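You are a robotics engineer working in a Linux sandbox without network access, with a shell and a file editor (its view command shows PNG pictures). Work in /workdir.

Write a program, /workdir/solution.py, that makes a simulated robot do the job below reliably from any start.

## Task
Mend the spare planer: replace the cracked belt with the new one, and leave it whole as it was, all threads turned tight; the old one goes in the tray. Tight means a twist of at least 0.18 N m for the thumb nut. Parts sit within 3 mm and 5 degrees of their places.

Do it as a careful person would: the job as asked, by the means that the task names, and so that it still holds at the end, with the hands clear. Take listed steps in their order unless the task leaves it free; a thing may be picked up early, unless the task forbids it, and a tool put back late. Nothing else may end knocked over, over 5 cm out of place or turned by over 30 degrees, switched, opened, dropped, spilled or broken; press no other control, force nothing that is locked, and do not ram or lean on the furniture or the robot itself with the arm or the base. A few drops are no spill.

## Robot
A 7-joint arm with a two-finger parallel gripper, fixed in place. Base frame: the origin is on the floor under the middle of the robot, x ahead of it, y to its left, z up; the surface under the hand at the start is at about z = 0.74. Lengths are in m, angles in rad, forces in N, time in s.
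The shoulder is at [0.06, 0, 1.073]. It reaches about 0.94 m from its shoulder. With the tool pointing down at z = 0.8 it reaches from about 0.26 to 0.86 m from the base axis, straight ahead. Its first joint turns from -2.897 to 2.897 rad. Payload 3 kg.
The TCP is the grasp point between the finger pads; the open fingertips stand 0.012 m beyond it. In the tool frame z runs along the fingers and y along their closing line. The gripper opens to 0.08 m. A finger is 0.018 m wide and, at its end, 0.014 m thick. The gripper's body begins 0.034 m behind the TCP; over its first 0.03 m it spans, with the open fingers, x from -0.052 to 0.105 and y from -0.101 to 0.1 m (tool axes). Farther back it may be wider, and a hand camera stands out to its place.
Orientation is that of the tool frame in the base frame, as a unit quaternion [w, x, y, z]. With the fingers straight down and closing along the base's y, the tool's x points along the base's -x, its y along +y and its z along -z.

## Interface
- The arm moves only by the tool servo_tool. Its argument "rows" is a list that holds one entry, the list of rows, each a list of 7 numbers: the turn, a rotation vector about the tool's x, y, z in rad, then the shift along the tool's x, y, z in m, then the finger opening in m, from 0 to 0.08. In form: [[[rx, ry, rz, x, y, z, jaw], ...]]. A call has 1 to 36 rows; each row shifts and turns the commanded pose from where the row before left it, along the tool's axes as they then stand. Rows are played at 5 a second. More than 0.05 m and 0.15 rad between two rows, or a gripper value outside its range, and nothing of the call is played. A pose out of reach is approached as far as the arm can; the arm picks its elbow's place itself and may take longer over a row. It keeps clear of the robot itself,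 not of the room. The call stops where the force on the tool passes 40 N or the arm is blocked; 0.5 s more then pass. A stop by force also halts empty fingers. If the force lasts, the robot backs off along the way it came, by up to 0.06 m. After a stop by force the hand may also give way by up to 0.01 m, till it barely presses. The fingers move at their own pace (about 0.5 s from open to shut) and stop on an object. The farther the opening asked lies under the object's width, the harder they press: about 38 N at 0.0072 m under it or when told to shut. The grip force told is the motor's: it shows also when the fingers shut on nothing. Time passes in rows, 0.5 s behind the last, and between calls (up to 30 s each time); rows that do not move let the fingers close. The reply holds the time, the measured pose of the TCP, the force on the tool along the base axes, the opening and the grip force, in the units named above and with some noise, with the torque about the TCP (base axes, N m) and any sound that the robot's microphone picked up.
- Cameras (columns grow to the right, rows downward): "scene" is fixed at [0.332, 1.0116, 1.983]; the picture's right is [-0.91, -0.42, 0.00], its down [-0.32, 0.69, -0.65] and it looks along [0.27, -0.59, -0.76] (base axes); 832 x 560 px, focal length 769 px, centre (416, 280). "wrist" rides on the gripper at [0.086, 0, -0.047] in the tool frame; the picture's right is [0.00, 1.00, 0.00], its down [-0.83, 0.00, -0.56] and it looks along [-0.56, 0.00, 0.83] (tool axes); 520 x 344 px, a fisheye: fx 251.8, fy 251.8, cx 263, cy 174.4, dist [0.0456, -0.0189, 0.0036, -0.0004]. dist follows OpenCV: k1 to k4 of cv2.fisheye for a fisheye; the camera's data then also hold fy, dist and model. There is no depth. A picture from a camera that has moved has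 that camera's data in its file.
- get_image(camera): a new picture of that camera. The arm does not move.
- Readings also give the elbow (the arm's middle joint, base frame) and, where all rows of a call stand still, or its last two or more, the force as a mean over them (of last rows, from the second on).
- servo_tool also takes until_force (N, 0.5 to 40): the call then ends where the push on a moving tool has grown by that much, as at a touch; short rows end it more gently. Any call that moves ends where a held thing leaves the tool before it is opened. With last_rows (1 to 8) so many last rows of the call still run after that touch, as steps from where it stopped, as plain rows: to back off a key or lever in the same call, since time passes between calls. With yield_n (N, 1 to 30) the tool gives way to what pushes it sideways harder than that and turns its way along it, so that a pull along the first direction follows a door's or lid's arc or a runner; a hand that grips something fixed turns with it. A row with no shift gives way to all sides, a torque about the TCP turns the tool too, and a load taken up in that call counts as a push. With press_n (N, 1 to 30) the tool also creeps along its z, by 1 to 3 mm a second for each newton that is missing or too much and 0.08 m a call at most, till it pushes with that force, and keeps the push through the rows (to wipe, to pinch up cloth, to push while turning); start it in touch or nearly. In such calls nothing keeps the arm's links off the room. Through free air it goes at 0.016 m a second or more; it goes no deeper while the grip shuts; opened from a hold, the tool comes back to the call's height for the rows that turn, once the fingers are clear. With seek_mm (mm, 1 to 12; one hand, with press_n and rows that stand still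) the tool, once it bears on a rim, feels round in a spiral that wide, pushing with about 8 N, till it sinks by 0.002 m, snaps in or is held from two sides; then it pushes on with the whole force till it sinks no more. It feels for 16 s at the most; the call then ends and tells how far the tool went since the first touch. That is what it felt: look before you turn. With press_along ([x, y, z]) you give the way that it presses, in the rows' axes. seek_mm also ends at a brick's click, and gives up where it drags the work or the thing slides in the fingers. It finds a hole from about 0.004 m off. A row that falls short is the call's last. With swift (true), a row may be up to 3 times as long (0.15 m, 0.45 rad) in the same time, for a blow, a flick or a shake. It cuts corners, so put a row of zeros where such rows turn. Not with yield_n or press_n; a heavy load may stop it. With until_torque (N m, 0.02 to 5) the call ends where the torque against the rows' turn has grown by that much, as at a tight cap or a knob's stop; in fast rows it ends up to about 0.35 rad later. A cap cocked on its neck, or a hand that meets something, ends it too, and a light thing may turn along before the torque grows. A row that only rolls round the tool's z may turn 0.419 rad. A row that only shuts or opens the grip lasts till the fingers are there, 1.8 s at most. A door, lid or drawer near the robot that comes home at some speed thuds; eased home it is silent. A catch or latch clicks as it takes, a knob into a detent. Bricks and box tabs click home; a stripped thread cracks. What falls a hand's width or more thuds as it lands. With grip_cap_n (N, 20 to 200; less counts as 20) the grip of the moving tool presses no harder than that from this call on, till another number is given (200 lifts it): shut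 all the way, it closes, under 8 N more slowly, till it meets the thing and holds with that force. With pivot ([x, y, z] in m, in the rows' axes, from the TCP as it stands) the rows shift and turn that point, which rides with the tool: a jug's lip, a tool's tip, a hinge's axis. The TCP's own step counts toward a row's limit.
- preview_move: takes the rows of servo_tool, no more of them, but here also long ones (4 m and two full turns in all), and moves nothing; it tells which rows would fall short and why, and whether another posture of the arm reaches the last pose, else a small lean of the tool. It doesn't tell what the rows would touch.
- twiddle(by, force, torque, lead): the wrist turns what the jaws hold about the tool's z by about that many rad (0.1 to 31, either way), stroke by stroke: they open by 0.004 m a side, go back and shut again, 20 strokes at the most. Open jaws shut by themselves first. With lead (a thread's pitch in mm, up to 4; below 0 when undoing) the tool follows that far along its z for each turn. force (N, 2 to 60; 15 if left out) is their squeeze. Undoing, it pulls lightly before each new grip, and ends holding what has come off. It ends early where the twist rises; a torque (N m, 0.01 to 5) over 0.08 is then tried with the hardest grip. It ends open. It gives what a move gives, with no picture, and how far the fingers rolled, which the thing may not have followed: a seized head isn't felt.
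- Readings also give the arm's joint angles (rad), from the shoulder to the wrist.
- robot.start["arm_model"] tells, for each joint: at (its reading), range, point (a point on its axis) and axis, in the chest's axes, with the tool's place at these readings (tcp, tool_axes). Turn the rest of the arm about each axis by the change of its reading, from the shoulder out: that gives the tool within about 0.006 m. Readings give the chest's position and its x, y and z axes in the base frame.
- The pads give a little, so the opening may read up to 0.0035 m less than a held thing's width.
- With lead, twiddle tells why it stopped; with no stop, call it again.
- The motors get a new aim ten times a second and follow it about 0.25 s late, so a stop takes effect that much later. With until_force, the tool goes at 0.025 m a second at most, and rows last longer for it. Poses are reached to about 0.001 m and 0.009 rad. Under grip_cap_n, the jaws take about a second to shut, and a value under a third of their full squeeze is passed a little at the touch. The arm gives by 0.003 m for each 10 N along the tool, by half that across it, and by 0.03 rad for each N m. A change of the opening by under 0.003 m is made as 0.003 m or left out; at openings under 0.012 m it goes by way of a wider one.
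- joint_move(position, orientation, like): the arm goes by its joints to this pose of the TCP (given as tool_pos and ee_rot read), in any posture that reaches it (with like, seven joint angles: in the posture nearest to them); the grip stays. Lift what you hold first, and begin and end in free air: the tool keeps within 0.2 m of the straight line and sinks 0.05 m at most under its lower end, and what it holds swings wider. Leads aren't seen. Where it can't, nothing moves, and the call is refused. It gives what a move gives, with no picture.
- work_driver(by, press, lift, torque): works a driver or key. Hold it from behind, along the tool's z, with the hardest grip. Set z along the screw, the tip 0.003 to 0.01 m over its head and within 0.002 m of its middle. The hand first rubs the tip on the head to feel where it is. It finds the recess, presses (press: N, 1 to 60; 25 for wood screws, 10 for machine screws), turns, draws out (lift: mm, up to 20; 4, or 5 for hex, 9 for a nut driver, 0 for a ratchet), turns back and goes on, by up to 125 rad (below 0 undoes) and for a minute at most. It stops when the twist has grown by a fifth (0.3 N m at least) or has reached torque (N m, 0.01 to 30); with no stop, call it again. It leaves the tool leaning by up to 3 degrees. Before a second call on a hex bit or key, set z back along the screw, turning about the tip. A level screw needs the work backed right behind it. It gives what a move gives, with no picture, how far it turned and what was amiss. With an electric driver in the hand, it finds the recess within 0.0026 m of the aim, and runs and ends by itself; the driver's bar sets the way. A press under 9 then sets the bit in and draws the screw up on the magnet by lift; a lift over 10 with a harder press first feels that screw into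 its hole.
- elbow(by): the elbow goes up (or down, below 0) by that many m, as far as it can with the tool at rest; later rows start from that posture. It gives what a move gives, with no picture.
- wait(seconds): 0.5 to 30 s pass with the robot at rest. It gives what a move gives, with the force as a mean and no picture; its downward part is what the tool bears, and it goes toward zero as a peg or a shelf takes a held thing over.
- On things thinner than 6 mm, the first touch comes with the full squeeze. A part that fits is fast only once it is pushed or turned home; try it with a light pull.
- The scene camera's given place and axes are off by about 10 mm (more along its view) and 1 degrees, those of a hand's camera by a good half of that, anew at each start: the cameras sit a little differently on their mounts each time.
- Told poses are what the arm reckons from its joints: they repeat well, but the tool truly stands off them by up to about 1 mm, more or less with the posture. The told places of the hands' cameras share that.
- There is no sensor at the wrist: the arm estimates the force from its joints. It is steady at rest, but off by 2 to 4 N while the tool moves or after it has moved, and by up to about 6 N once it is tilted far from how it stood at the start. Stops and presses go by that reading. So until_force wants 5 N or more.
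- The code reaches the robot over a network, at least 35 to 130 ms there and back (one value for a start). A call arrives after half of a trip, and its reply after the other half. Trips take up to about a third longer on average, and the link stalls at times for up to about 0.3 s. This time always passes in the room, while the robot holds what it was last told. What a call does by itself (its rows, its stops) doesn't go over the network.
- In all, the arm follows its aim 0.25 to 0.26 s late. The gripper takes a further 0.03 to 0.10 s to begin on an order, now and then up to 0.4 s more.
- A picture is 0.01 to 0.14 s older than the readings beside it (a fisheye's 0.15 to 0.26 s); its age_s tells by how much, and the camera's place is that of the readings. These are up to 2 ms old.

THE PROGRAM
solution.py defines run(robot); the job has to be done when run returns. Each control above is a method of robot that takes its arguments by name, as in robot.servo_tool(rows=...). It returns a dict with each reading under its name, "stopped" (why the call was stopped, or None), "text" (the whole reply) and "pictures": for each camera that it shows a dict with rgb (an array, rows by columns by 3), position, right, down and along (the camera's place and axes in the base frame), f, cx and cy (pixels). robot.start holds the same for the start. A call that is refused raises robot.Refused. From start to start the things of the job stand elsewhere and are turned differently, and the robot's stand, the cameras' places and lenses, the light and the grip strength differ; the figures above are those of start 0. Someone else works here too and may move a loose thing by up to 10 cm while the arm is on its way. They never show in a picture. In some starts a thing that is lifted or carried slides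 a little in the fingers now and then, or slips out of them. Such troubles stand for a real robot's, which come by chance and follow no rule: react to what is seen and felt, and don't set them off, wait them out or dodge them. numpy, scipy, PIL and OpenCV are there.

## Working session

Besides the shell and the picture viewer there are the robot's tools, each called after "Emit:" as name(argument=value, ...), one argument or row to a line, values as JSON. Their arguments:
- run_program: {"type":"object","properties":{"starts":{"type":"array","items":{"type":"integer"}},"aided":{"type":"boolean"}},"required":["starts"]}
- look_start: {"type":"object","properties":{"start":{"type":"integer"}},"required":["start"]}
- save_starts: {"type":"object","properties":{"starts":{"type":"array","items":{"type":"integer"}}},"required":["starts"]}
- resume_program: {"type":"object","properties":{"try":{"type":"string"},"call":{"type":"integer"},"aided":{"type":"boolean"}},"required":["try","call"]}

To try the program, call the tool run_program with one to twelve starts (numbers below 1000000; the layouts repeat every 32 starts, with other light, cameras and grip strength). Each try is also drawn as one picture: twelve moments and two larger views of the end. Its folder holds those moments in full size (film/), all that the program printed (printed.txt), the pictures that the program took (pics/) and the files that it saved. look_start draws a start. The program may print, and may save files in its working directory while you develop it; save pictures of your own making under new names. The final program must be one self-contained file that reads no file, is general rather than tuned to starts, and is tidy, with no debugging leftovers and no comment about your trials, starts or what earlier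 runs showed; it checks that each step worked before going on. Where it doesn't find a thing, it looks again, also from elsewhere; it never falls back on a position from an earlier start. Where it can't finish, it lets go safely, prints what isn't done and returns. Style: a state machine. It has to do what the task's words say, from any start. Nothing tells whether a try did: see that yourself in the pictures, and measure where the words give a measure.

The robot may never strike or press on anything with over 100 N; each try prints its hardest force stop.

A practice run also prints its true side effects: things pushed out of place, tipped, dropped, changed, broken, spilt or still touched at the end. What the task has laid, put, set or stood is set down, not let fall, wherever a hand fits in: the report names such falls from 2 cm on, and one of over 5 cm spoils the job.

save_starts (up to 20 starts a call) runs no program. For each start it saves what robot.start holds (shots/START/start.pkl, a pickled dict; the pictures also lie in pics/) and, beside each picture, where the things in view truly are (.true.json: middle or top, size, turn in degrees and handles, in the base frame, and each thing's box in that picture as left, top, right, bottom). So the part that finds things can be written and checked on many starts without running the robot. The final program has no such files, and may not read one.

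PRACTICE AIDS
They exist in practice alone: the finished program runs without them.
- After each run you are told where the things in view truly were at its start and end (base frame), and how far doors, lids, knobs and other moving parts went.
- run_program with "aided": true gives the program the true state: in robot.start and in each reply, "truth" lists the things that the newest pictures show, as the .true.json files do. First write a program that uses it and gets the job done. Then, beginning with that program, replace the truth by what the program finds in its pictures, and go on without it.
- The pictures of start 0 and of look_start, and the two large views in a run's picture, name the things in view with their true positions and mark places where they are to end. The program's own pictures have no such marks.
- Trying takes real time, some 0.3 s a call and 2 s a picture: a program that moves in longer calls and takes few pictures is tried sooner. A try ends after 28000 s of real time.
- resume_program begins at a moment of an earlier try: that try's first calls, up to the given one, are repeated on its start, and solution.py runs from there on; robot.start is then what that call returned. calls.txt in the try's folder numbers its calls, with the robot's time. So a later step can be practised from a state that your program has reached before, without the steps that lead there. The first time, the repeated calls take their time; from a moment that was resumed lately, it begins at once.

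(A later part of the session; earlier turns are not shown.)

```bash
cd /workdir; cat src/a_head.py src/b_vision.py
```

```text
"""Replace the drive belt of the spare planer.

A state machine takes off the thumb nut and the belt cover, lays the cracked belt in the
scrap tray, fits the new belt, and puts cover and nut back.  All places come from the
pictures: outlines of the parts are fitted to the edges that the hand camera sees.

Frames are 4x4 matrices.  A part's frame has its origin in its underside, on the axis of
the stud; x runs from the large pulley to the small one and z points up.
"""
import cv2
import numpy as np
from scipy.spatial.transform import Rotation

# Heights in the base frame.
TABLE_Z = 0.740
TRAY_FLOOR_Z = 0.744
PLATE_Z = 0.896                 # the plate on which the cover sits

# The belt drive, with heights over the plate.
HALF_SPAN = 0.0406              # from the stud to either pulley
BELT_SEAT = 0.005
PULLEY_TOP = 0.020
NUT_SEAT = 0.025
STUD_TOP = 0.037
BELT_WALL = 0.003
DRIVE_SKEW = np.radians(104)    # of the pulleys' line against the short side of the cradle

TRAY_SIZE = (0.18, 0.13, 0.03)
CARD_SIZE = (0.42, 0.297)       # the instruction card that stands on the table
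CARD_LEAN = np.radians(60)

X, Y, Z = np.eye(3)


# ------------------------------------------------------------------------------ geometry

def frame(at=(0, 0, 0), yaw=0.0, turn=None):
    """A frame at a place, turned about z by yaw or by the given rotation matrix."""
    c, s = np.cos(yaw), np.sin(yaw)
    T = np.eye(4)
    T[:3, :3] = [[c, -s, 0], [s, c, 0], [0, 0, 1]] if turn is None else turn
    T[:3, 3] = at
    return T


def twist(step):
    """The frame of a shift (step[:3]) and a rotation vector (step[3:])."""
    return frame(step[:3], turn=Rotation.from_rotvec(step[3:6]).as_matrix())


def untwist(T):
    return np.r_[T[:3, 3], Rotation.from_matrix(T[:3, :3]).as_rotvec()]


def inverse(T):
    return frame(-T[:3, :3].T @ T[:3, 3], turn=T[:3, :3].T)


def place(T, points):
    return np.asarray(points, float) @ T[:3, :3].T + T[:3, 3]


def shifted(T, by):
    return frame(by) @ T


def lifted(T, z):
    """The frame T brought to the height z."""
    return shifted(T, (z - T[2, 3]) * Z)


def yaw_of(T):
    return np.arctan2(T[1, 0], T[0, 0])


def tilt_of(T):
    return np.arccos(np.clip(T[2, 2], -1, 1))


def wrap(angle):
    return (angle + np.pi) % (2 * np.pi) - np.pi


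def unit(v):
    return v / (np.linalg.norm(v, axis=-1, keepdims=True) + 1e-12)


def heading(yaw):
    return np.array([np.cos(yaw), np.sin(yaw), 0.0])


def loop(large, small, half_span, spacing):
    """Points and outward normals of the outline round two circles, anticlockwise."""
    knee = np.arccos((large - small) / (2 * half_span)) if half_span else np.pi / 2
    points, normals = [], []
    for centre, radius, first, last, onward in ((half_span, small, -knee, knee, large),
                                                (-half_span, large, knee, 2 * np.pi - knee, small)):
        count = max(3, round(radius * (last - first) / spacing))
        for angle in first + (last - first) * (np.arange(count) + 0.5) / count:
            points.append(centre * X + radius * heading(angle))
            normals.append(heading(angle))
        a, b = centre * X + radius * heading(last), -centre * X + onward * heading(last)
        count = round(np.linalg.norm(b - a) / spacing) if half_span else 0
        for k in range(count):
            points.append(a + (b - a) * (k + 0.5) / count)
            normals.append(heading(last))
    return np.array(points), np.array(normals)


def circle(radius, spacing=0.002, at=0.0):
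    points, normals = loop(radius, radius, 0, spacing)
    return points + at * X, normals


def oval(large, spacing=0.003):
    """An outline that follows both pulleys, with this radius round the large one."""
    return loop(large, large - 0.006, HALF_SPAN, spacing)


def oblong(length, width, spacing):
    """Points and outward normals along the sides of a rectangle."""
    points, normals = [], []
    for normal, depth, side in ((X, length, width), (Y, width, length), (-X, length, width), (-Y, width, length)):
        for along in np.linspace(-0.45, 0.45, round(side / spacing)):
            points.append(normal * depth / 2 + np.cross(Z, normal) * along * side)
            normals.append(normal)
    return np.array(points), np.array(normals)


# ------------------------------------------------------------------------------ pictures

def ramp(value, low, high):
    return np.clip((value - low) / (high - low), 0, 1)


class View:
    """A picture with its camera.  `mount` corrects the camera's told place."""

    def __init__(self, picture, mount=None, tool=None, opening=0.0):
        axes = np.array([picture['right'], picture['down'], picture['along']], float).T
        left, _, right = np.linalg.svd(axes)
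        self.told = frame(picture['position'], turn=left @ right)
        self.mount = np.eye(4) if mount is None else mount
        self.tool, self.opening = tool, opening
        self.focal = np.array([picture['f'], picture.get('fy', picture['f'])])
        self.centre = np.array([picture['cx'], picture['cy']]) - 0.5
        self.dist = picture.get('dist')
        self.rgb = cv2.GaussianBlur(np.asarray(picture['rgb'], np.float32), (0, 0), 0.6)
        self.maps = {}

    @property
    def camera(self):
        return self.told @ self.mount

    @property
    def eye(self):
        return self.camera[:3, 3]

    def pixels(self, seen):
        """Pixels of points that are given in the camera's frame."""
        if self.dist is None:
            return seen[..., :2] / np.maximum(seen[..., 2:], 1e-6) * self.focal + self.centre
        radius = np.hypot(seen[..., 0], seen[..., 1]) + 1e-12
        angle = np.minimum(np.arctan2(radius, seen[..., 2]), 1.8)
        bent = angle * np.polyval([*self.dist[::-1], 1.0], angle ** 2)
        return seen[..., :2] * (bent / radius)[..., None] * self.focal + self.centre

    def project(self, points):
        return self.pixels(place(inverse(self.camera), points))

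    def read(self, image, pixels):
        """Values of an image at a two-dimensional array of pixels; 0 outside."""
        pixels = pixels.astype(np.float32)
        return cv2.remap(image, pixels[..., 0], pixels[..., 1], cv2.INTER_LINEAR)

    def map(self, name):
        """How much each pixel looks like a material, from 0 to 1."""
        if name not in self.maps:
            self.maps[name] = getattr(self, '_' + name)().astype(np.float32)
        return self.maps[name]

    def _balanced(self):
        """The picture with colour cast and exposure judged by the brown of the table."""
        r, g, b = self.rgb[::4, ::4].reshape(-1, 3).T + 1.0
        brown = (r > 1.03 * g) & (r < 1.35 * g) & (b > 0.86 * g) & (b < 1.15 * g) & (g > 45)
        if brown.mean() < 0.03:
            return self.rgb
        seen = np.median(np.c_[r, g, b][brown], axis=0)
        return self.rgb * np.clip(np.array([108.0, 94.0, 92.0]) / seen, 0.6, 1.6)

    def _tints(self):
        """Per pixel: red over green, green over blue, and brightness."""
        r, g, b = np.moveaxis(self.map('balanced'), 2, 0)
        return np.dstack([(r - g) / (r + g + 16), (g - b) / (g + b + 16), np.maximum(np.maximum(r, g), b)])

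    def _yellow(self):
        red, yellow, _ = np.moveaxis(self.map('tints'), 2, 0)
        return ramp(yellow - 0.8 * np.abs(red - 0.04), 0.04, 0.22)

    def _brass(self):
        red, yellow, bright = np.moveaxis(self.map('tints'), 2, 0)
        glare = 0.1 * ramp(bright, 150, 240)
        return ramp(yellow + glare - 0.9 * np.maximum(np.abs(red - 0.04) - 0.04, 0), 0.09, 0.22)

    def _teal(self):
        red, yellow, _ = np.moveaxis(self.map('tints'), 2, 0)
        return ramp(-red - np.abs(yellow + 0.06), 0.03, 0.25)

    def _black(self):
        red, yellow, bright = np.moveaxis(self.map('tints'), 2, 0)
        neutral = ramp(np.hypot(red + 0.005, 0.5 * (yellow + 0.025)), 0.075, 0.025)
        return neutral * ramp(bright, 170, 70)

    def _dark(self):
        return ramp(np.log(self.map('tints')[..., 2] + 10), np.log(170), np.log(30))

    def _grey(self):
        red, yellow, _ = np.moveaxis(self.map('tints'), 2, 0)
        return ramp(np.abs(red + 0.005), 0.06, 0.025) * ramp(yellow, 0.16, 0.1)

    def _white(self):
        return self.map('grey') * ramp(self.map('tints')[..., 2], 60, 105)

    def _table(self):
        red, yellow, bright = np.moveaxis(self.map('tints'), 2, 0)
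        return ramp(np.abs(red - 0.06), 0.055, 0.04) * ramp(np.abs(yellow - 0.01), 0.08, 0.06) * (bright > 30)

    def _housing(self):
        red, yellow, _ = np.moveaxis(self.map('tints'), 2, 0)
        return ramp(-red - np.abs(yellow + 0.06), 0.12, 0.3)

    def _clear(self):
        """1 where the lens shows the room, 0 outside its circle and on the robot's hand."""
        rows, columns = self.rgb.shape[:2]
        clear = self.map('lens').copy()
        if self.tool is not None:
            for side in (-1, 1):
                for outline in FINGER:
                    corners = [[x, side * (self.opening / 2 + y), z] for x, y, z in outline]
                    hull = cv2.convexHull(self.project(place(self.tool, corners)).round().astype(np.int32))
                    cv2.fillConvexPoly(clear, hull, 0.0)
            clear[rows - 24:] = 0
        return cv2.erode(clear, np.ones((5, 5), np.uint8))

    def _lens(self):
        rows, columns = self.rgb.shape[:2]
        lens = np.zeros((rows, columns))
        lens[3:-3, 3:-3] = 1
        if self.dist is not None:
            v, u = np.mgrid[:rows, :columns]
            lens *= np.hypot(u - self.centre[0], v - self.centre[1]) < 1.02 * self.focal[0]
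        return lens


# Pad and shank of a finger as convex bodies; y counts outward from the pad's face.
FINGER = [[(x, y, z) for x in (-0.011, 0.011) for y in (-0.001, 0.017) for z in (0.013, -0.012)],
          [(x, y, z) for x in (-0.012, 0.012) for y, z in ((0, -0.008), (0.02, -0.002), (0.045, -0.034), (0.01, -0.034))]]


# ------------------------------------------------------------------------------ outlines

class Rim:
    """The wall of a prism, or a flat outline; a material with a minus lies outside it."""

    def __init__(self, outline, low, high, material=None, inner=False):
        self.points, self.normals = outline[0], -outline[1] if inner else outline[1]
        self.outline = self.points[:, :2].astype(np.float32)
        self.low, self.high, self.material, self.inner = low, high, material, inner

    def edges(self, eye):
        """Points, tangents and outward directions of the edges that show from the eye."""
        facing = ((eye - self.points) * self.normals).sum(1) > 0
        found = []
        for z, up, other in ((self.high, 1, self.low), (self.low, -1, self.high)):
            cap = up * (eye[2] - z) > 0
            shows = np.full(len(facing), cap) if self.low == self.high else facing != cap
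            points = self.points + z * Z
            if self.inner and not cap and up * (eye[2] - other) < 0:
                mouth = points + (eye - points) * (other - z) / (eye[2] - z)
                shows &= [cv2.pointPolygonTest(self.outline, tuple(p[:2]), True) > 0.001 for p in mouth]
            outward = self.normals + up * Z * (self.low != self.high)
            found.append(np.c_[points, np.cross(Z, self.normals), outward][shows])
        return np.vstack(found)


class Sheet:
    """The four edges of a rectangle that leans back from its foot."""

    def __init__(self, width, height, lean, material):
        points, normals = oblong(height, width, 0.01)
        slope = twist([0, 0, 0, 0, -lean, 0])
        self.lines = np.c_[place(slope, points + height / 2 * X), place(slope, np.cross(Z, normals)),
                           place(slope, normals)]
        self.material = material

    def edges(self, eye):
        return self.lines


class Shape:
    """A rigid thing as a set of rims; `hiders` are upright cylinders (x, radius, low, high) on it."""

    def __init__(self, *rims, hiders=()):
        self.rims, self.hiders = rims, hiders

    def edges(self, eye):
        for rim in self.rims:
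            edges = rim.edges(eye)
            for at, radius, low, high in self.hiders:
                for z in np.linspace(low, high, 4):
                    share = (z - edges[:, 2]) / (eye[2] - edges[:, 2])
                    passing = edges[:, :3] + (eye - edges[:, :3]) * share[:, None]
                    hidden = np.hypot(passing[:, 0] - at, passing[:, 1]) < radius
                    edges = edges[~(hidden & (edges[:, 2] < low) & (share < 1))]
            if len(edges):
                yield rim, edges


def belt_shape(material):
    return Shape(Rim(oval(0.0206), 0, 0.012, material), Rim(oval(0.0176), 0, 0.012, material, inner=True))


COVER_RIM = Rim(oval(0.02635), 0, 0.0244, 'black')
COVER = Shape(COVER_RIM)
NUT = Shape(Rim(circle(0.0128), 0, 0.015, 'brass'))
NEW_BELT = belt_shape('yellow')
OLD_BELT = belt_shape('dark')
CLOSED_DRIVE = Shape(COVER_RIM, Rim(circle(0.0128), 0.04, 0.04), hiders=[(0, 0.0145, 0.026, 0.04)])
OPEN_DRIVE = Shape(Rim(oval(0.0263), -0.0005, -0.0005, '-teal'),
                   Rim(circle(0.0145, at=-HALF_SPAN), 0.0202, 0.0202),
                   Rim(circle(0.0085, at=HALF_SPAN), 0.0202, 0.0202),
                   Rim(circle(0.0048, at=-HALF_SPAN), 0.0207, 0.0207),
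                   Rim(circle(0.0048, at=HALF_SPAN), 0.0207, 0.0207),
                   hiders=[(-HALF_SPAN, 0.018, 0.002, 0.018), (HALF_SPAN, 0.012, 0.002, 0.018),
                           (0, 0.004, 0.021, STUD_TOP)])
TRAY = Shape(Rim(oblong(*TRAY_SIZE[:2], 0.008), 0, TRAY_SIZE[2], 'grey'))
CARD = Shape(Sheet(*CARD_SIZE, CARD_LEAN, 'white'))


# ------------------------------------------------------------------------------ fitting

def match_edges(view, shape, pose, reach, mask='clear'):
    """Look for the shape's edges within `reach` pixels of where the pose puts them.

    Gives rows of: point on the shape (3), normal in the picture (2), pixel found (2), weight.
    """
    seen = inverse(view.camera) @ pose
    steps = np.arange(-reach - 3, reach + 3.01, 0.5)
    rows = [np.zeros((0, 8))]
    for rim, edges in shape.edges(inverse(seen)[:3, 3]):
        points = edges[:, :3]
        pixel = view.pixels(place(seen, points))
        along = unit(view.pixels(place(seen, points + 1e-4 * edges[:, 3:6])) - pixel)
        outward = view.pixels(place(seen, points + 1e-4 * edges[:, 6:9])) - pixel
        normal = np.c_[along[:, 1], -along[:, 0]]
        normal *= np.sign((normal * outward).sum(1))[:, None]
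        line = pixel[:, None] + steps[None, :, None] * normal[:, None]
        colour = sum(view.read(view.rgb, line + k * along[:, None]) for k in (-1.2, 0, 1.2)) / 3
        slope = np.linalg.norm(colour[:, 7:-5] - colour[:, 5:-7], axis=2)
        level = np.linalg.norm(colour[:, 6:-6], axis=2) + 40
        contrast = slope / level
        merit = np.sqrt(contrast)
        if rim.material:
            like = view.read(view.map(rim.material.lstrip('-')), line)
            drop = (like[:, 2:-10] - like[:, 10:-2]) * (-1 if rim.material[0] == '-' else 1)
            merit = merit * (0.05 + ramp(drop, 0, 0.4))
        offsets = steps[6:-6]
        best = np.argmax(merit * np.exp(-0.5 * (offsets / (reach + 0.5)) ** 2), axis=1)
        index = np.arange(len(best))
        for _ in range(2):
            best = np.clip(best, 1, len(offsets) - 2)
            best = best - 1 + np.argmax([slope[index, best + k] for k in (-1, 0, 1)], axis=0)
        inside = (best > 0) & (best < len(offsets) - 1)
        best = np.clip(best, 1, len(offsets) - 2)
        before, peak, after = (slope[index, best + k] for k in (-1, 0, 1))
        offset = offsets[best] + 0.25 * np.clip((before - after) / (before - 2 * peak + after - 1e-9), -1, 1)
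        weight = ramp(merit[index, best], 0.04, 0.2) * inside
        usable = view.read(view.map(mask), pixel[:, None])[:, 0] > 0.99
        rows.append(np.c_[points, normal, pixel + offset[:, None] * normal, weight][usable])
    return np.vstack(rows)


def misfit(view, camera, pose, matches):
    """Distances in pixels between the matched edges and the shape at the pose."""
    pixel = view.pixels(place(inverse(camera) @ pose, matches[:, :3]))
    return ((pixel - matches[:, 5:7]) * matches[:, 3:5]).sum(1)


def solve(residuals, weights, spread, tolerance):
    """Robust Gauss-Newton from zero; `spread` is how far each unknown is expected to go."""
    free = np.flatnonzero(spread)
    x = np.zeros(len(spread))
    base = residuals(x)
    slopes = np.array([(residuals(np.eye(len(x))[k] * 1e-5) - base) / 1e-5 for k in free]).T
    scale = np.asarray(spread, float)[free]
    for _ in range(6):
        w = weights / (1 + ((base + slopes @ x[free]) / tolerance) ** 2) ** 2
        normal = slopes.T @ (slopes * w[:, None]) + np.diag(1 / scale ** 2)
        x[free] = -np.linalg.solve(normal, slopes.T @ (w * base))
    return x


FLAT = (0.01, 0.01, 0, 0, 0, 0.1)       # a thing that lies on a known level
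LEVEL = (0.01, 0.01, 0.005, 0, 0, 0.1)
LOOSE = (0.01, 0.01, 0.01, 0.1, 0.1, 0.1)


def support(views, shape, pose, mask='clear'):
    """The share of the shape's visible edges that the pictures bear out."""
    hits, count = 0.0, 0
    for view in views:
        matches = match_edges(view, shape, pose, 2.5, mask)
        hits += (matches[:, 7] * (np.abs(misfit(view, view.camera, pose, matches)) < 1.2)).sum()
        count += len(matches)
    return hits / max(count, 20 * len(views))


def fit(views, shape, pose, spread=FLAT, reaches=(8, 5, 3, 2, 2), mask='clear'):
    """Move the shape onto the edges in the pictures; gives its pose and the support."""
    for reach in reaches:
        matches = [match_edges(view, shape, pose, reach, mask) for view in views]
        if sum(map(len, matches)) < 8:
            return pose, 0.0
        step = solve(lambda x: np.concatenate([misfit(view, view.camera, pose @ twist(x), m)
                                               for view, m in zip(views, matches)]),
                     np.concatenate([m[:, 7] for m in matches]), spread, 0.5 * reach)
        pose = pose @ twist(step)
    return pose, support(views, shape, pose, mask)


def fit_around(views, shape, pose, nudges, spread=FLAT, reaches=(8, 5, 3, 2, 2), mask='clear'):
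    """The best of several fits that begin at the pose changed by each nudge."""
    fits = [fit(views, shape, pose @ twist(np.array(nudge, float)), spread, reaches, mask) for nudge in nudges]
    return max(fits, key=lambda found: found[1])


def calibrate(views, shape, pose, mount, reaches):
    """Fit the camera's mount and the pose of a level shape to views from several sides."""
    for reach in reaches:
        matches = [match_edges(view, shape, pose, reach) for view in views]
        step = solve(lambda x: np.concatenate([misfit(view, view.camera @ twist(x[6:]), pose @ twist(x[:6]), m)
                                               for view, m in zip(views, matches)]),
                     np.concatenate([m[:, 7] for m in matches]),
                     FLAT + (0.004,) * 3 + (0.012,) * 3, max(0.5 * reach, 1.2))
        pose, mount = pose @ twist(step[:6]), mount @ twist(step[6:])
        for view in views:
            view.mount = mount
    return pose, mount
```

```bash
cd /workdir; cat src/c_find.py; cat dev/common.py dev/lib0.py dev/e6.py
```

```text
# ------------------------------------------------------------------------------ searching

def plan_view(view, name, centre, z, half, cell):
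    """A material's map on a square of the level z, seen from above, and the cells' places."""
    steps = np.arange(-half, half + cell / 2, cell)
    x, y = np.meshgrid(centre[0] + steps, centre[1] + steps)
    points = np.dstack([x, y, np.full_like(x, z)])
    return view.read(view.map(name) * view.map('clear'), view.project(points)), points


def peaks(score, count, apart):
    """Rows and columns of the highest few places of a score."""
    score = score.copy()
    for _ in range(count):
        row, column = np.unravel_index(score.argmax(), score.shape)
        yield row, column
        cv2.circle(score, (int(column), int(row)), apart, -9.0, -1)


def rectangle(x0, x1, y0, y1):
    return np.array([[x0, y0, 0], [x1, y0, 0], [x1, y1, 0], [x0, y1, 0]], float)


class Pattern:
    """How a thing looks from above: a figure of its material on a ground of something else.

    Figure and ground are lists of (outline, 1 to add it or 0 to cut it out), at the height `level`.
    """

    def __init__(self, shape, material, level, figure, ground, cell, yaws, least, flips=(0,)):
        self.shape, self.material, self.level, self.cell = shape, material, level, cell
        self.figure, self.ground, self.least = figure, ground, least
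        self.yaws, self.flips = np.radians(yaws), np.radians(flips)

    def kernel(self, yaw):
        half = int(max(np.abs(outline).sum(1).max() for outline, _ in self.figure + self.ground) / self.cell) + 2
        layers = []
        for outlines in (self.figure, self.ground):
            layer = np.zeros((2 * half + 1,) * 2, np.uint8)
            for outline, value in outlines:
                corners = place(frame(yaw=yaw), outline)[:, :2] / self.cell + half
                cv2.fillPoly(layer, [(corners * 16).round().astype(np.int32)], 255 * value, cv2.LINE_8, 4)
            layers.append(layer.astype(np.float32) / layer.sum())
        return layers[0] - layers[1]

    def search(self, view, centre, z, half, yaw=0.0, count=3, spread=FLAT):
        """Sightings (merit, pose, support) of the thing standing on the level z, best first."""
        image, points = plan_view(view, self.material, centre, z + self.level, half, self.cell)
        scores = np.array([cv2.filter2D(image, -1, self.kernel(yaw + turn), borderType=cv2.BORDER_CONSTANT)
                           for turn in self.yaws])
        best = scores.max(0)
        sightings = []
        for row, column in peaks(best, count, round(0.02 / self.cell)):
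            if best[row, column] < self.least:
                break
            guess = frame([*points[row, column, :2], z], yaw + self.yaws[scores[:, row, column].argmax()])
            pose, backed = fit_around([view], self.shape, guess, [(0, 0, 0, 0, 0, flip) for flip in self.flips],
                                      spread, (7, 5, 3, 3, 2, 2))
            sightings.append((backed * np.sqrt(best[row, column]), pose, backed))
        return sorted(sightings, key=lambda sighting: -sighting[0])


def belt_pattern(shape, material, least):
    return Pattern(shape, material, 0.007, [(oval(0.0215)[0], 1), (oval(0.0165)[0], 0)],
                   [(oval(0.031)[0], 1), (oval(0.025)[0], 0), (oval(0.013)[0], 1)],
                   0.002, range(0, 360, 6), least, flips=(0, 180))


def cover_pattern(shape):
    return Pattern(shape, 'black', 0.016, [(oval(0.024)[0], 1)], [(oval(0.045)[0], 1), (oval(0.031)[0], 0)],
                   0.003, range(0, 360, 8), 0.2, flips=(0, 180))


NEW_BELT_PATTERN = belt_pattern(NEW_BELT, 'yellow', 0.2)
OLD_BELT_PATTERN = belt_pattern(OLD_BELT, 'dark', 0.08)
COVER_PATTERN = cover_pattern(COVER)
NUT_PATTERN = Pattern(NUT, 'brass', 0.010, [(circle(0.012)[0], 1)], [(circle(0.028)[0], 1), (circle(0.019)[0], 0)],
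                      0.0015, [0], 0.4)
TRAY_PATTERN = Pattern(TRAY, 'grey', 0.015, [(rectangle(-0.085, 0.085, -0.06, 0.06), 1)],
                       [(rectangle(-0.12, 0.12, -0.095, 0.095), 1), (rectangle(-0.097, 0.097, -0.072, 0.072), 0)],
                       0.004, range(-90, 90, 5), 0.4)
CARD_PATTERN = Pattern(CARD, 'white', 0.0, [(rectangle(0.002, 0.025, -0.2, 0.2), 1)],
                       [(rectangle(-0.03, 0.012, -0.26, 0.26), 1), (rectangle(-0.004, 0.02, -0.22, 0.22), 0)],
                       0.005, range(-45, 46, 3), 0.25)


def housing_places(view, count=2):
    """Where a picture shows large patches of the planer's colour within the arm's reach."""
    cell = 0.01
    image, points = plan_view(view, 'housing', (0, 0), PLATE_Z - 0.02, 1.05, cell)
    score = cv2.GaussianBlur(image, (0, 0), 0.05 / cell)
    score *= np.abs(np.hypot(points[..., 0], points[..., 1]) - 0.68) < 0.35
    return [(score[at], points[at]) for at in peaks(score, count, round(0.25 / cell)) if score[at] > 0.04]


def find_drive(view, centre):
    """The pose of the belt cover with the nut on it, and the support for it."""
    best = None, 0.0
    for _, nut, _ in NUT_PATTERN.search(view, centre, PLATE_Z + NUT_SEAT, 0.2, count=4):
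        turns = [(0, 0, 0, 0, 0, yaw) for yaw in np.radians(np.arange(0, 360, 10))]
        found = fit_around([view], CLOSED_DRIVE, lifted(nut, PLATE_Z), turns, FLAT, (7, 5, 3))
        found = fit([view], CLOSED_DRIVE, found[0], LEVEL, (5, 3, 3, 2))
        best = max(best, found, key=lambda pair: pair[1])
    return best
import pickle,glob,sys,time,json
exec(''.join(open(f).read() for f in sorted(glob.glob('src/*.py'))))
sys.path.insert(0,'.'); from mont import mont
np.set_printoptions(legacy='1.25',suppress=True,linewidth=200)
src=open('dev/t_cal.py').read(); exec(src[src.index('def ld('):src.index('if __name__')])
def err(T,c,yaw,off=0.0):
    return ((place(T,[off,0,0])-c)[:2]*1e3).round(1).tolist(),round(np.degrees(wrap(yaw_of(T)-yaw)),1)
import numpy as np, pickle, cv2
from scipy.spatial.transform import Rotation as Rot

def down(yaw):
    c,s=np.cos(yaw),np.sin(yaw)
    return np.array([[-c,-s,0],[-s,c,0],[0,0,-1.]])
class A:
    def __init__(s,robot):
        s.r=robot; s.last=robot.start; s.jaw=min(0.08,robot.start['opening']); s.watch=['belt','cracked belt','belt cover','thumb nut']; s.n=0
    def take(s,rep,tag=''):
        s.last=rep
        extra=[l for l in rep['text'].split('\n') if not l.startswith(('elbow','chest','time_s','tool_pos','ee_rot','force','mean f','ft_t','opening','finger_f','joint'))]
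        print(f"{tag} t={rep['time_s']} p={rep['tool_pos']} F={rep['force']} w={rep['opening']} g={rep['finger_force']}",*extra)
        return rep
    @property
    def p(s): return np.array(s.last['tool_pos'])
    @property
    def R(s):
        q=s.last['ee_rot']; return Rot.from_quat([q[1],q[2],q[3],q[0]]).as_matrix()
    def rows(s,p,R,step=0.04,astep=0.13):
        p0,R0=s.p,s.R
        rv=Rot.from_matrix(R0.T@R).as_rotvec()
        n=max(1,int(np.ceil(np.linalg.norm(p-p0)/step)),int(np.ceil(np.linalg.norm(rv)/astep)))
        out=[];Rk=R0
        for k in range(n):
            out.append([*(rv/n),*(Rk.T@(p-p0)/n),s.jaw]); Rk=Rk@Rot.from_rotvec(rv/n).as_matrix()
        return [[float(x) for x in r] for r in out]
    def go(s,p,R=None,step=0.04,**k):
        p=np.array(p,float); R=s.R if R is None else R
        rows=s.rows(p,R,step)
        for i in range(0,len(rows),36):
            rep=s.take(s.r.servo_tool(rows=[rows[i:i+36]],**k),'go')
            if rep['stopped']: break
        return rep
    def grip(s,w,n=1,**k):
        s.jaw=w
        return s.take(s.r.servo_tool(rows=[[[0,0,0,0,0,0,w]]*n],**k),f'grip {w}')
    def pic(s,cam='wrist',tag=''):
        rep=s.r.get_image(camera=cam)
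        
        d={k:v for k,v in rep.items()}
        for k in ('tool_pos','ee_rot','opening'): d.setdefault(k,s.last[k])
        pickle.dump(d,open(f'pic{s.n:02d}_{tag}.pkl','wb')); s.n+=1
        if 'truth' in rep: print('   T',tag,[(t['name'],t.get('centre'),t.get('yaw'),t.get('tilt')) for t in rep['truth'] if t['name'] in s.watch])
        return rep
def find(truth,name):
    if isinstance(truth,dict):
        if 'things' in truth: truth=truth['things']
        else: truth=[t for v in truth.values() for t in (v['things'] if isinstance(v,dict) else v)]
    for t in truth:
        if t['name']==name: return t
def run(robot):
    a=A(robot); a.watch=[]
    a.take=lambda rep,tag='': (setattr(a,'last',rep),rep['stopped'] and print(tag,rep['stopped']),rep)[2]
    T=robot.start['truth']; pickle.dump(T,open('truth.pkl','wb'))
    n=np.array(find(T,'thumb nut')['centre']); th=np.radians(find(T,'belt cover')['yaw']+180)
    u=np.array([np.cos(th),np.sin(th),0]); v=np.array([-np.sin(th),np.cos(th),0]); o=n*[1,1,0]+[0,0,0.921]
    for k,(dy,du,dv,h) in enumerate([(-90,0,0.03,0.17),(-180,-0.01,0.0,0.13),(-180,-0.02,0,0.05),(-90,0.06,0.0,0.07),(-90,-0.06,-0.02,0.07),(0,0.02,0,0.05),(0,0.0,0.02,0.14),(75,0,0.02,0.07)]):
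        p=o+du*u+dv*v+[0,0,h]; R=down(th+np.radians(dy))
        if k==0: a.go(p+[0,0,0.03],R)
        a.go(p,R)
        if k in (2,5):
            for j in range(5):
                print('settle',k,j,((a.p-p)*1e3).round(1),np.degrees(Rot.from_matrix(R.T@a.R).as_rotvec()).round(2))
                a.go(p,R)
        a.take(robot.wait(seconds=0.5)); a.pic(tag='cal')
        print(k,((a.p-p)*1e3).round(1),a.last['joint angles'])
    a.go(o+0.1*v+[0,0,0.17],down(th))
    for name in ('belt','service scrap'):
        t=find(T,name); b=np.array(t.get('centre',t.get('top'))); d=b[:2]-[0.06,0]; r=np.linalg.norm(d); az=np.arctan2(d[1],d[0])
        q=np.r_[[0.06,0]+d/r*min(r-0.04,0.74),1.05]
        a.go(q,down(az))
        for z in (1.0,0.95):
            a.go(q*[1,1,0]+[0,0,z]); a.take(robot.wait(seconds=0.5)); a.pic(tag=name[:4])
        a.go(q)
```

```bash
cd /workdir; cat dev/t_cal.py dev/t_find.py; cat mm.py mont.py; cat runs/008_start0/printed.txt | head -80; cat shots/0/pics/*wrist*.true.json | head -120
```

```text
import pickle,glob,sys,time
exec(open('src/a_head.py').read()+open('src/b_vision.py').read())
sys.path.insert(0,'.'); from mont import mont
def ld(f,mount=None,cam='wrist'):
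    d=pickle.load(open(f,'rb')); q=d['ee_rot']
    tool=frame(d['tool_pos'],turn=Rotation.from_quat([*q[1:],q[0]]).as_matrix())
    return View(d['pictures'][cam],mount,tool,d['opening'])
def truth(T,name):
    t=[t for t in T if t['name']==name][0]; return np.array(t.get('centre',t.get('top'))),np.radians(t['yaw'])
def draw(view,shape,pose,scale=2,mask='clear',bg=None):
    a=cv2.resize((255*(view.rgb/255)**.7).astype(np.uint8)[...,::-1] if bg is None else np.dstack([(view.map(bg)*255).astype(np.uint8)]*3),None,fx=scale,fy=scale,interpolation=cv2.INTER_CUBIC)
    m=match_edges(view,shape,pose,2.5,mask); r=misfit(view,view.camera,pose,m); px=view.project(place(pose,m[:,:3]))
    for p,e,w in zip(px,r,m[:,7]):
        cv2.circle(a,tuple((((p+.5)*scale-.5)*16).astype(int).tolist()),16,(0,255,0) if abs(e)<1.2 and w>.5 else (0,0,255),-1,cv2.LINE_AA,4)
    cs,_=cv2.findContours(cv2.resize(view.map('clear'),None,fx=scale,fy=scale).astype(np.uint8),cv2.RETR_LIST,cv2.CHAIN_APPROX_SIMPLE); cv2.drawContours(a,cs,-1,(255,0,255),1)
    return a
if __name__=='__main__':
  ims=[]
  for s in (0,2,9,12,21,28,29,31):
    t0=time.time()
    vs=[ld(f) for f in sorted(glob.glob(f'runs/009_start{s}/pic*cal.pkl'))]
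    T=pickle.load(open(f'runs/009_start{s}/truth.pkl','rb')); n,_=truth(T,'thumb nut'); _,yw=truth(T,'belt cover')
    true=frame([n[0],n[1],PLATE_Z],yw+np.pi)
    pose,sc=fit_around(vs[:1],CLOSED_DRIVE,true,[(x,y,0,0,0,0) for x in (-.008,0,.008) for y in (-.008,0,.008)],LEVEL)
    pose=lifted(pose,PLATE_Z)
    pose,mount=calibrate(vs,CLOSED_DRIVE,pose,np.eye(4),(24,20,16,12,8,5,3,2,2))
    e=untwist(inverse(true)@pose); m=untwist(mount)
    print(s,round(sc,2),'err',(e[:2]*1e3).round(1),np.degrees(e[5]).round(2),'mount',(m[:3]*1e3).round(1),np.degrees(m[3:]).round(2),[round(support([v],CLOSED_DRIVE,pose),2) for v in vs],round(time.time()-t0,1))
    print('    ',[ (untwist(inverse(pose)@fit([v],CLOSED_DRIVE,pose,LEVEL,(3,2,2))[0])[[0,1,2,5]]*[1e3,1e3,1e3,57.3]).round(1).tolist() for v in vs[:7]])
    pickle.dump((pose,mount),open(f'runs/009_start{s}/cal.pkl','wb'))
    if s in (0,28): ims+=[draw(vs[k],CLOSED_DRIVE,pose,1.5) for k in (2,3,5)]
  cv2.imwrite('v/a.png',mont(ims,2))
exec(open('dev/common.py').read())
out=[]
for s in range(32):
    d=pickle.load(open(f'shots/{s}/start.pkl','rb')); T=json.load(open(f'shots/{s}/pics/000_scene.true.json'))['things']
    n,ny=truth(T,'thumb nut'); v=View(d['pictures']['scene'])
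    h=housing_places(v); c=CARD_PATTERN.search(v,n+0.35*heading(ny+np.pi),TABLE_Z,0.5,ny+np.pi/2)
    cr=frame(n*[1,1,0],ny+np.pi/2)
    out.append(f"{s}:{[(round(float(a),2),(place(inverse(cr),p)[:2]*100).round().astype(int).tolist()) for a,p in h]} card {[(round(b,2),((inverse(cr)@p)[:2,3]*100).round().astype(int).tolist(),round(np.degrees(yaw_of(inverse(cr)@p)))) for a,p,b in c[:1]]}".replace(' ',''))
print('\n'.join('  '.join(out[i:i+2]) for i in range(0,32,2)))
for s in (0,2,9,12,21,28,29,31):
    T=pickle.load(open(f'runs/009_start{s}/truth.pkl','rb')); pose,mount=pickle.load(open(f'runs/009_start{s}/cal.pkl','rb'))
    n,ny=truth(T,'thumb nut'); cr=frame(n*[1,1,0],ny+np.pi/2); t0=time.time()
    p,b=find_drive(ld(f'runs/009_start{s}/pic00_cal.pkl'),n+[.03,.02,0]); print(s,'drive',round(b,2),err(p,n,yaw_of(pose)),end=' ')
    v=ld(f'runs/009_start{s}/pic08_belt.pkl',mount); c,y=truth(T,'belt')
    print('belt',[(round(a,2),round(b,2),err(p,c,y+np.pi,-.003)) for a,p,b in NEW_BELT_PATTERN.search(v,c+[.03,.02,0],TABLE_Z,.25)],end=' ')
    print('card',[(round(b,2),((inverse(cr)@p)[:2,3]*100).round().tolist(),round(np.degrees(yaw_of(inverse(cr)@p)))) for a,p,b in CARD_PATTERN.search(v,c,TABLE_Z,.5,ny+np.pi/2)[:1]],end=' ')
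    v=ld(f'runs/009_start{s}/pic10_serv.pkl',mount); c,y=truth(T,'service scrap')
    print('tray',[(round(a,2),round(b,2),err(p,c,y+np.pi/2)) for a,p,b in TRAY_PATTERN.search(v,c+[.03,.02,0],TABLE_Z,.25,ny+np.pi/2)],round(time.time()-t0,1))
pose,mount=pickle.load(open('runs/009_start0/cal.pkl','rb'))
for f,pat,c,y,z,off in [('005_start0/pic01_nutparked',NUT_PATTERN,[.531,.081,0],0,.74,0),('008_start0/pic08_nut',NUT_PATTERN,[.531,.081,0],0,.74,0),('005_start0/pic11_open',NUT_PATTERN,[.531,.081,0],0,.74,0),('005_start0/pic07_covparked',COVER_PATTERN,[.531,-.1,0],np.pi,.74,-.003),('008_start0/pic00_cov',COVER_PATTERN,[.531,-.1,0],np.pi,.74,-.003),('008_start0/pic01_cov',COVER_PATTERN,[.531,-.1,0],np.pi,.74,-.003),('005_start0/pic11_open',COVER_PATTERN,[.531,-.1,0],np.pi,.74,-.003),('007_start0/pic05_tray',OLD_BELT_PATTERN,[.722,-.253,0],np.radians(184),.744,-.003),('005_start0/pic11_open',OLD_BELT_PATTERN,[.694,.03,0],np.radians(104),.901,-.003)]:
    print(f,[(round(a,2),round(b,2),err(p,np.array(c),y,off)) for a,p,b in pat.search(ld(f'runs/{f}.pkl',mount),c,z,.2)])
import sys,cv2,glob
from mont import mont
# usage: mm.py out cols scale files...
out,cols,scale=sys.argv[1],int(sys.argv[2]),float(sys.argv[3])
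ims=[]
for f in sys.argv[4:]:
    i=cv2.imread(f); cv2.putText(i,f.split('/')[-1][:-4],(4,14),0,0.45,(0,255,255),1); ims.append(i)
cv2.imwrite(out,mont(ims,cols,scale))
import cv2,numpy as np,sys
def mont(ims,cols,scale=1):
    ims=[cv2.resize(i,None,fx=scale,fy=scale,interpolation=cv2.INTER_AREA if scale<1 else cv2.INTER_CUBIC) for i in ims]
    h=max(i.shape[0] for i in ims);w=max(i.shape[1] for i in ims)
    rows=(len(ims)+cols-1)//cols
    M=np.zeros((rows*h,cols*w,3),np.uint8)
    for k,i in enumerate(ims):
        M[k//cols*h:k//cols*h+i.shape[0],k%cols*w:k%cols*w+i.shape[1]]=i
    return M
if __name__=='__main__':
    for g in range(2):
        ims=[]
        for s in range(16*g,16*g+16):
            i=cv2.imread(f'shots/{s}/pics/000_scene.png'); cv2.putText(i,str(s),(10,50),0,1.6,(0,255,255),3); ims.append(i)
        cv2.imwrite(f'v/scene{g}.png',mont(ims,4,0.55))
go t=277.3 p=[0.6002, -0.0001, 1.03] F=[0.8, -0.3, -1.4] w=0.0698 g=0.1
go t=279.6 p=[0.5308, -0.0996, 1.0007] F=[0.5, 0.9, -2.1] w=0.0698 g=0.0
go t=281.0 p=[0.531, -0.1, 0.8699] F=[0.7, 0.4, 0.1] w=0.0698 g=0.0
   T cov [('belt cover', [0.531, -0.1, 0.752], 0.0, 0)]
go t=282.0 p=[0.5308, -0.1002, 0.79] F=[0.9, 0.0, -0.6] w=0.0698 g=0.0
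   T cov [('belt cover', [0.531, -0.1, 0.752], 0.0, 0)]
go t=283.9 p=[0.5318, -0.0995, 0.7576] F=[0.0, -0.6, 1.4] w=0.0698 g=0.1
grip 0.0 t=285.3 p=[0.5318, -0.0996, 0.7577] F=[0.2, -1.0, 1.3] w=0.0483 g=38.0
   T covgrip [('belt cover', [0.531, -0.099, 0.753], 0.0, 0)]
go t=287.3 p=[0.5303, -0.1001, 0.9977] F=[0.7, 0.7, -1.5] w=0.0483 g=38.1
   T covup [('belt cover', [0.53, -0.1, 0.992], 0.0, 0)]
go t=290.1 p=[0.694, 0.0302, 0.9727] F=[0.7, -0.4, -0.2] w=0.0483 g=38.0
   T covover [('belt cover', [0.694, 0.032, 0.967], -76.0, 0)]
go t=290.9 p=[0.6938, 0.0305, 0.9526] F=[1.0, -1.3, -1.2] w=0.0483 g=38.2
   T covover [('belt cover', [0.694, 0.031, 0.948], -76.0, 0)]
go t=295.9 p=[0.694, 0.0304, 0.9171] F=[-0.3, -0.2, 1.7] w=0.0483 g=38.2 stopped in row 22: the force on the tool changed by as much as was asked; the commanded pose now lies on the row's line, as far along as the tool got
   T covon [('belt cover', [0.694, 0.031, 0.912], -76.0, 1)]
grip 0.07 t=296.9 p=[0.694, 0.0304, 0.9171] F=[0.1, -0.1, -0.1] w=0.0704 g=0.0
go t=298.6 p=[0.6935, 0.0292, 1.0175] F=[1.3, 0.8, -0.7] w=0.0704 g=0.0
   T covdone [('belt cover', [0.694, 0.03, 0.908], -76.0, 0)]
go t=301.5 p=[0.5319, 0.0819, 0.9999] F=[-0.6, 0.7, -0.8] w=0.0454 g=0.2
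go t=303.0 p=[0.5302, 0.0811, 0.8492] F=[-0.1, 0.6, 0.1] w=0.0454 g=0.1
   T nut [('thumb nut', [0.531, 0.081, 0.747], 68.0, 0)]
go t=304.0 p=[0.531, 0.0808, 0.7906] F=[1.1, -0.2, -0.8] w=0.0454 g=0.0
   T nut [('thumb nut', [0.531, 0.081, 0.747], 68.0, 0)]
go t=306.1 p=[0.5312, 0.0812, 0.7535] F=[0.0, 0.3, -0.1] w=0.0454 g=0.0
grip 0.0 t=307.0 p=[0.5311, 0.0809, 0.7533] F=[0.8, 0.2, -0.2] w=0.0237 g=38.6
   T nutgrip [('thumb nut', [0.53, 0.081, 0.748], 68.0, 0)]
go t=308.8 p=[0.5318, 0.0817, 0.9935] F=[0.5, 1.1, -0.9] w=0.0237 g=37.5
   T nutup [('thumb nut', [0.531, 0.082, 0.988], 68.0, 0)]
go t=310.5 p=[0.6933, 0.0324, 0.9647] F=[-0.3, 1.2, -1.7] w=0.0237 g=38.0
   T nutover [('thumb nut', [0.693, 0.033, 0.959], 68.0, 0)]
go t=314.1 p=[0.6932, 0.0329, 0.9404] F=[0.3, -0.3, 0.4] w=0.0237 g=38.1 stopped in row 15: the force on the tool changed by as much as was asked; the commanded pose now lies on the row's line, as far along as the tool got
   T nuton [('thumb nut', [0.693, 0.033, 0.934], 68.0, 0)]
seek t=318.4 p=[0.6941, 0.0332, 0.9403] F=[3.3, 1.1, -1.4] w=0.0237 g=38.2 the tool went since the first touch: [0.0006, 0.0004, 0.0] stopped in row 5: it sank and bears again, or is held from two sides; the commanded pose is now the measured one
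   T nuton [('thumb nut', [0.693, 0.034, 0.934], 68.0, 0)]
twiddle t=378.9 p=[0.6935, 0.0334, 0.938] F=[-0.5, -0.2, -1.6] w=0.0378 g=0.0 fingers rolled: 17.279 strokes: 7
[0.15, 0.08, -0.1] {'stopped': None, 'fingers rolled': 17.279, 'strokes': 7}
   T tw [('thumb nut', [0.693, 0.034, 0.932], 158.0, 0)]
twiddle t=438.3 p=[0.6935, 0.0331, 0.9348] F=[0.0, -0.9, 0.0] w=0.0378 g=0.2 fingers rolled: 15.882 strokes: 6
[0.22, 0.07, -0.11] {'stopped': None, 'fingers rolled': 15.882, 'strokes': 6}
   T tw [('thumb nut', [0.694, 0.034, 0.929], -32.0, 0)]
twiddle t=472.6 p=[0.6928, 0.0331, 0.934] F=[1.8, 0.8, -0.2] w=0.0371 g=0.0 fingers rolled: 4.8 strokes: 4 stopped: the twist at the wrist rose to the torque asked for
[-0.08, 0.24, -0.17] {'stopped': 'the twist at the wrist rose to the torque asked for', 'fingers rolled': 4.8, 'strokes': 4}
   T tw [('thumb nut', [0.693, 0.034, 0.928], 53.0, 0)]
go t=473.9 p=[0.6927, 0.0328, 1.0346] F=[0.7, 0.7, -1.7] w=0.0451 g=0.1
   T end [('thumb nut', [0.693, 0.034, 0.928], 53.0, 0)]
{"time_s": 0.0, "things": [{"name": "belt", "centre": [0.705, 0.337, 0.746], "size": [0.117, 0.041, 0.012], "yaw": 142.0, "tilt": 0, "foot_top_z": [0.74, 0.752], "box": [447, 195, 478, 223]}, {"name": "belt cover", "centre": [0.694, 0.03, 0.908], "size": [0.128, 0.053, 0.025], "yaw": -76.0, "tilt": 0, "foot_top_z": [0.896, 0.921], "box": [375, 243, 433, 272]}, {"name": "thumb nut", "centre": [0.693, 0.033, 0.928], "size": [0.026, 0.026, 0.015], "yaw": -90.0, "tilt": 0, "foot_top_z": [0.921, 0.936], "box": [402, 260, 417, 272]}, {"name": "service scrap", "top": [0.718, -0.26, 0.744], "size": [0.124, 0.174], "yaw": -88.0}]}
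```

View /workdir/start0/pics/000_scene.png

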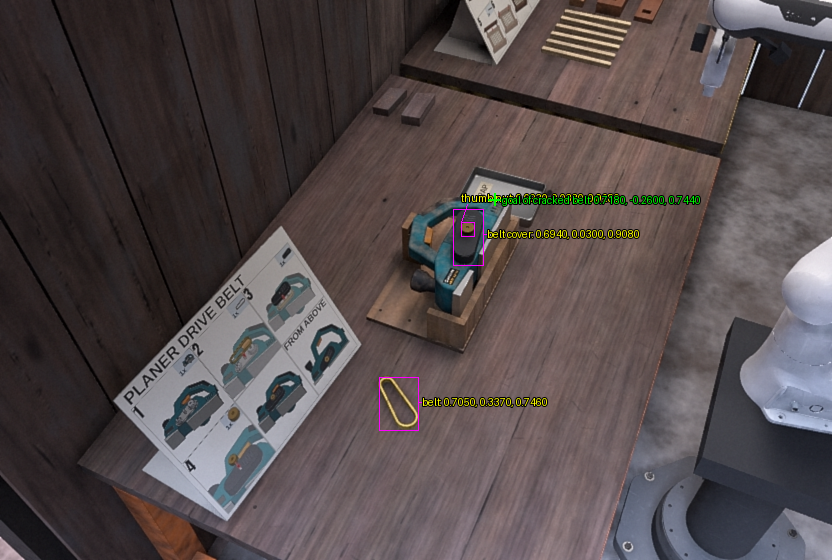

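```bash
cd /workdir; cut -c1-160 runs/008_start0/calls.txt | sed -n 1,140p; cat dev/e4.py; grep -v '^go' runs/007_start0/printed.txt | cut -c1-260 | tail -30
```

```text
1 3.7 s servo_tool
2 3.8 s get_image
3 4.7 s servo_tool
4 4.7 s get_image
5 6.2 s servo_tool
6 6.3 s get_image
7 7.6 s servo_tool
8 7.7 s get_image
9 71.6 s twiddle
10 71.7 s get_image
11 143.3 s twiddle
12 143.3 s get_image
13 173.6 s twiddle
14 173.7 s get_image
15 175.4 s servo_tool
16 175.4 s get_image
17 179.4 s servo_tool
18 182.7 s servo_tool
19 184.5 s servo_tool
20 186.5 s servo_tool
21 187.4 s servo_tool
22 188.4 s servo_tool
23 188.4 s get_image
24 190.2 s servo_tool
25 192.9 s servo_tool
26 193.0 s get_image
27 193.9 s servo_tool
28 194.0 s get_image
29 196.2 s servo_tool
30 196.2 s get_image
31 198.1 s servo_tool
32 198.2 s get_image
33 199.9 s servo_tool
34 202.7 s servo_tool
35 202.7 s get_image
36 205.7 s servo_tool
37 207.4 s servo_tool
38 209.3 s servo_tool
39 210.3 s servo_tool
40 211.4 s servo_tool
41 211.4 s get_image
42 213.0 s servo_tool
43 214.5 s servo_tool
44 215.6 s wait
45 215.6 s get_image
46 216.6 s servo_tool
47 217.6 s wait
48 220.8 s servo_tool
49 220.8 s get_image
50 222.6 s servo_tool
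51 222.6 s get_image
52 223.6 s servo_tool
53 223.6 s get_image
54 225.3 s servo_tool
55 225.4 s get_image
56 228.1 s servo_tool
57 228.2 s get_image
58 230.9 s servo_tool
59 232.5 s servo_tool
60 234.5 s servo_tool
61 235.5 s servo_tool
62 236.8 s servo_tool
63 236.9 s get_image
64 238.2 s servo_tool
65 240.4 s servo_tool
66 241.4 s wait
67 241.4 s get_image
68 242.4 s servo_tool
69 243.4 s wait
70 243.5 s get_image
71 244.2 s servo_tool
72 245.3 s wait
73 245.3 s get_image
74 248.5 s servo_tool
75 249.5 s wait
76 249.6 s get_image
77 250.5 s servo_tool
78 251.5 s wait
79 251.6 s get_image
80 252.5 s servo_tool
81 253.5 s wait
82 253.6 s get_image
83 254.5 s servo_tool
84 256.7 s servo_tool
85 258.0 s servo_tool
86 258.1 s get_image
87 259.0 s servo_tool
88 259.1 s get_image
89 261.6 s servo_tool
90 262.5 s servo_tool
91 262.6 s get_image
92 264.5 s servo_tool
93 264.6 s get_image
94 269.1 s servo_tool
95 269.2 s get_image
96 270.1 s servo_tool
97 270.1 s get_image
98 272.6 s servo_tool
99 272.6 s get_image
100 273.6 s servo_tool
101 275.5 s servo_tool
102 275.6 s get_image
103 277.3 s servo_tool
104 279.6 s servo_tool
105 281.0 s servo_tool
106 281.0 s get_image
107 282.0 s servo_tool
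108 282.0 s get_image
109 283.9 s servo_tool
110 285.3 s servo_tool
111 285.4 s get_image
112 287.3 s servo_tool
113 287.3 s get_image
114 290.1 s servo_tool
115 290.1 s get_image
116 290.9 s servo_tool
117 290.9 s get_image
118 295.9 s servo_tool
119 296.0 s get_image
120 296.9 s servo_tool
121 298.6 s servo_tool
122 298.7 s get_image
123 301.5 s servo_tool
124 303.0 s servo_tool
125 303.1 s get_image
126 304.0 s servo_tool
127 304.1 s get_image
128 306.1 s servo_tool
129 307.0 s servo_tool
130 307.0 s get_image
131 308.8 s servo_tool
132 308.8 s get_image
133 310.5 s servo_tool
134 310.6 s get_image
135 314.1 s servo_tool
136 314.2 s get_image
137 318.4 s servo_tool
138 318.4 s get_image
139 378.9 s twiddle
140 378.9 s get_image
def run(robot):
    a=A(robot); a.jaw=0.014; a.watch=['cracked belt']
    stud=np.array([0.6932,0.0328,0]); th=np.radians(104)
    def wall(o,th,z,side=1):
        u=np.array([np.cos(th),np.sin(th),0]); v=np.array([-np.sin(th),np.cos(th),0])
        return o*[1,1,0]+u*0.0195+side*v*0.0141+[0,0,z], th-side*np.radians(4.2)
    c,w=wall(stud,th,0.9145); R=down(w-np.pi)
    a.go(c+[0,0,0.03],R); a.pic(tag='oldpre')
    a.go(c,R,step=0.01,until_force=8); a.pic(tag='oldat')
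    a.grip(0.0,grip_cap_n=200); a.pic(tag='oldgrip')
    a.go(a.p+[0,0,0.015],step=0.003)
    a.pic(tag='old1')
    a.go(a.p+[0,0,0.05],step=0.005); a.pic(tag='oldup')
    if a.last['opening']<0.001: return
    a.go([0.70,-0.27,0.98],down(0))
    a.go([0.70,-0.27,0.78],down(0))
    a.go([0.70,-0.27,0.745],down(0),step=0.005,until_force=6)
    a.grip(0.014); a.go(a.p+[0,0,0.14]); a.pic(tag='tray')
    a.go([0.70,-0.27,1.02])
    for yaw in (14,14-90):
        for h in (0.13,0.07,0.03):
            a.go(stud+[0,0,0.914+h],down(np.radians(yaw))); robot.wait(seconds=0.5); a.pic(tag='bare')
    a.go(c+[0,0,0.1],R)
    a.watch=['belt']
    tb=np.radians(142-180)
    b,wb=wall(np.array([0.705,0.337,0])+0.003*np.array([np.cos(tb),np.sin(tb),0]),tb,0.7535); Rb=down(wb)
    a.go(b+[0,0,0.25],Rb); a.go(b+[0,0,0.12],Rb); a.pic(tag='new'); a.go(b+[0,0,0.05],Rb); a.pic(tag='new')
    a.go(b,Rb,step=0.01,until_force=8)
    a.grip(0.0); a.pic(tag='newgrip')
    a.go(a.p+[0,0,0.25]); a.pic(tag='newup')
    a.go(c+[0,0,0.06],down(w)); a.pic(tag='newover')
    a.go(c+[0,0,0.025],down(w)); a.pic(tag='newover')
    a.go(c+[0,0,-0.003],down(w),step=0.002,until_force=8); a.pic(tag='newon')
    a.grip(0.014); a.go(a.p+[0,0,0.07],step=0.01); a.pic(tag='done')
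   T oldpre [('cracked belt', [0.694, 0.03, 0.907], -76.0, 0)]
   T oldat [('cracked belt', [0.694, 0.03, 0.907], -76.0, 0)]
grip 0.0 t=223.6 p=[0.6747, 0.0486, 0.9143] F=[-1.7, 0.8, 0.5] w=0.0019 g=37.6
   T oldgrip [('cracked belt', [0.694, 0.03, 0.908], -76.0, 0)]
   T old1 [('cracked belt', [0.694, 0.03, 0.923], -76.0, 0)]
   T oldup [('cracked belt', [0.695, 0.03, 0.973], -76.0, 0)]
grip 0.014 t=235.5 p=[0.7001, -0.2705, 0.7565] F=[-2.0, 0.5, 2.5] w=0.0138 g=0.1
   T tray [('cracked belt', [0.722, -0.253, 0.75], 4.0, 0)]
   T bare [('cracked belt', [0.722, -0.253, 0.75], 4.0, 0)]
   T bare [('cracked belt', [0.722, -0.253, 0.75], 4.0, 0)]
   T bare [('cracked belt', [0.722, -0.253, 0.75], 4.0, 0)]
   T bare [('cracked belt', [0.722, -0.253, 0.75], 4.0, 0)]
   T bare [('cracked belt', [0.722, -0.253, 0.75], 4.0, 0)]
   T bare [('cracked belt', [0.722, -0.253, 0.75], 4.0, 0)]
   T new [('belt', [0.705, 0.337, 0.746], 142.0, 0)]
   T new [('belt', [0.705, 0.337, 0.746], 142.0, 0)]
grip 0.0 t=262.5 p=[0.7316, 0.3337, 0.7534] F=[1.8, -0.2, -0.1] w=0.0019 g=38.1
   T newgrip [('belt', [0.704, 0.336, 0.746], 142.0, 0)]
   T newup [('belt', [0.705, 0.336, 0.996], 142.0, 0)]
   T newover [('belt', [0.694, 0.03, 0.966], -76.0, 0)]
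   T newover [('belt', [0.695, 0.03, 0.932], -76.0, 0)]
   T newon [('belt', [0.695, 0.029, 0.92], -76.0, 0)]
grip 0.014 t=273.6 p=[0.6748, 0.0484, 0.9269] F=[0.8, 0.7, -0.3] w=0.0138 g=0.2
   T done [('belt', [0.694, 0.03, 0.907], -76.0, 0)]
```

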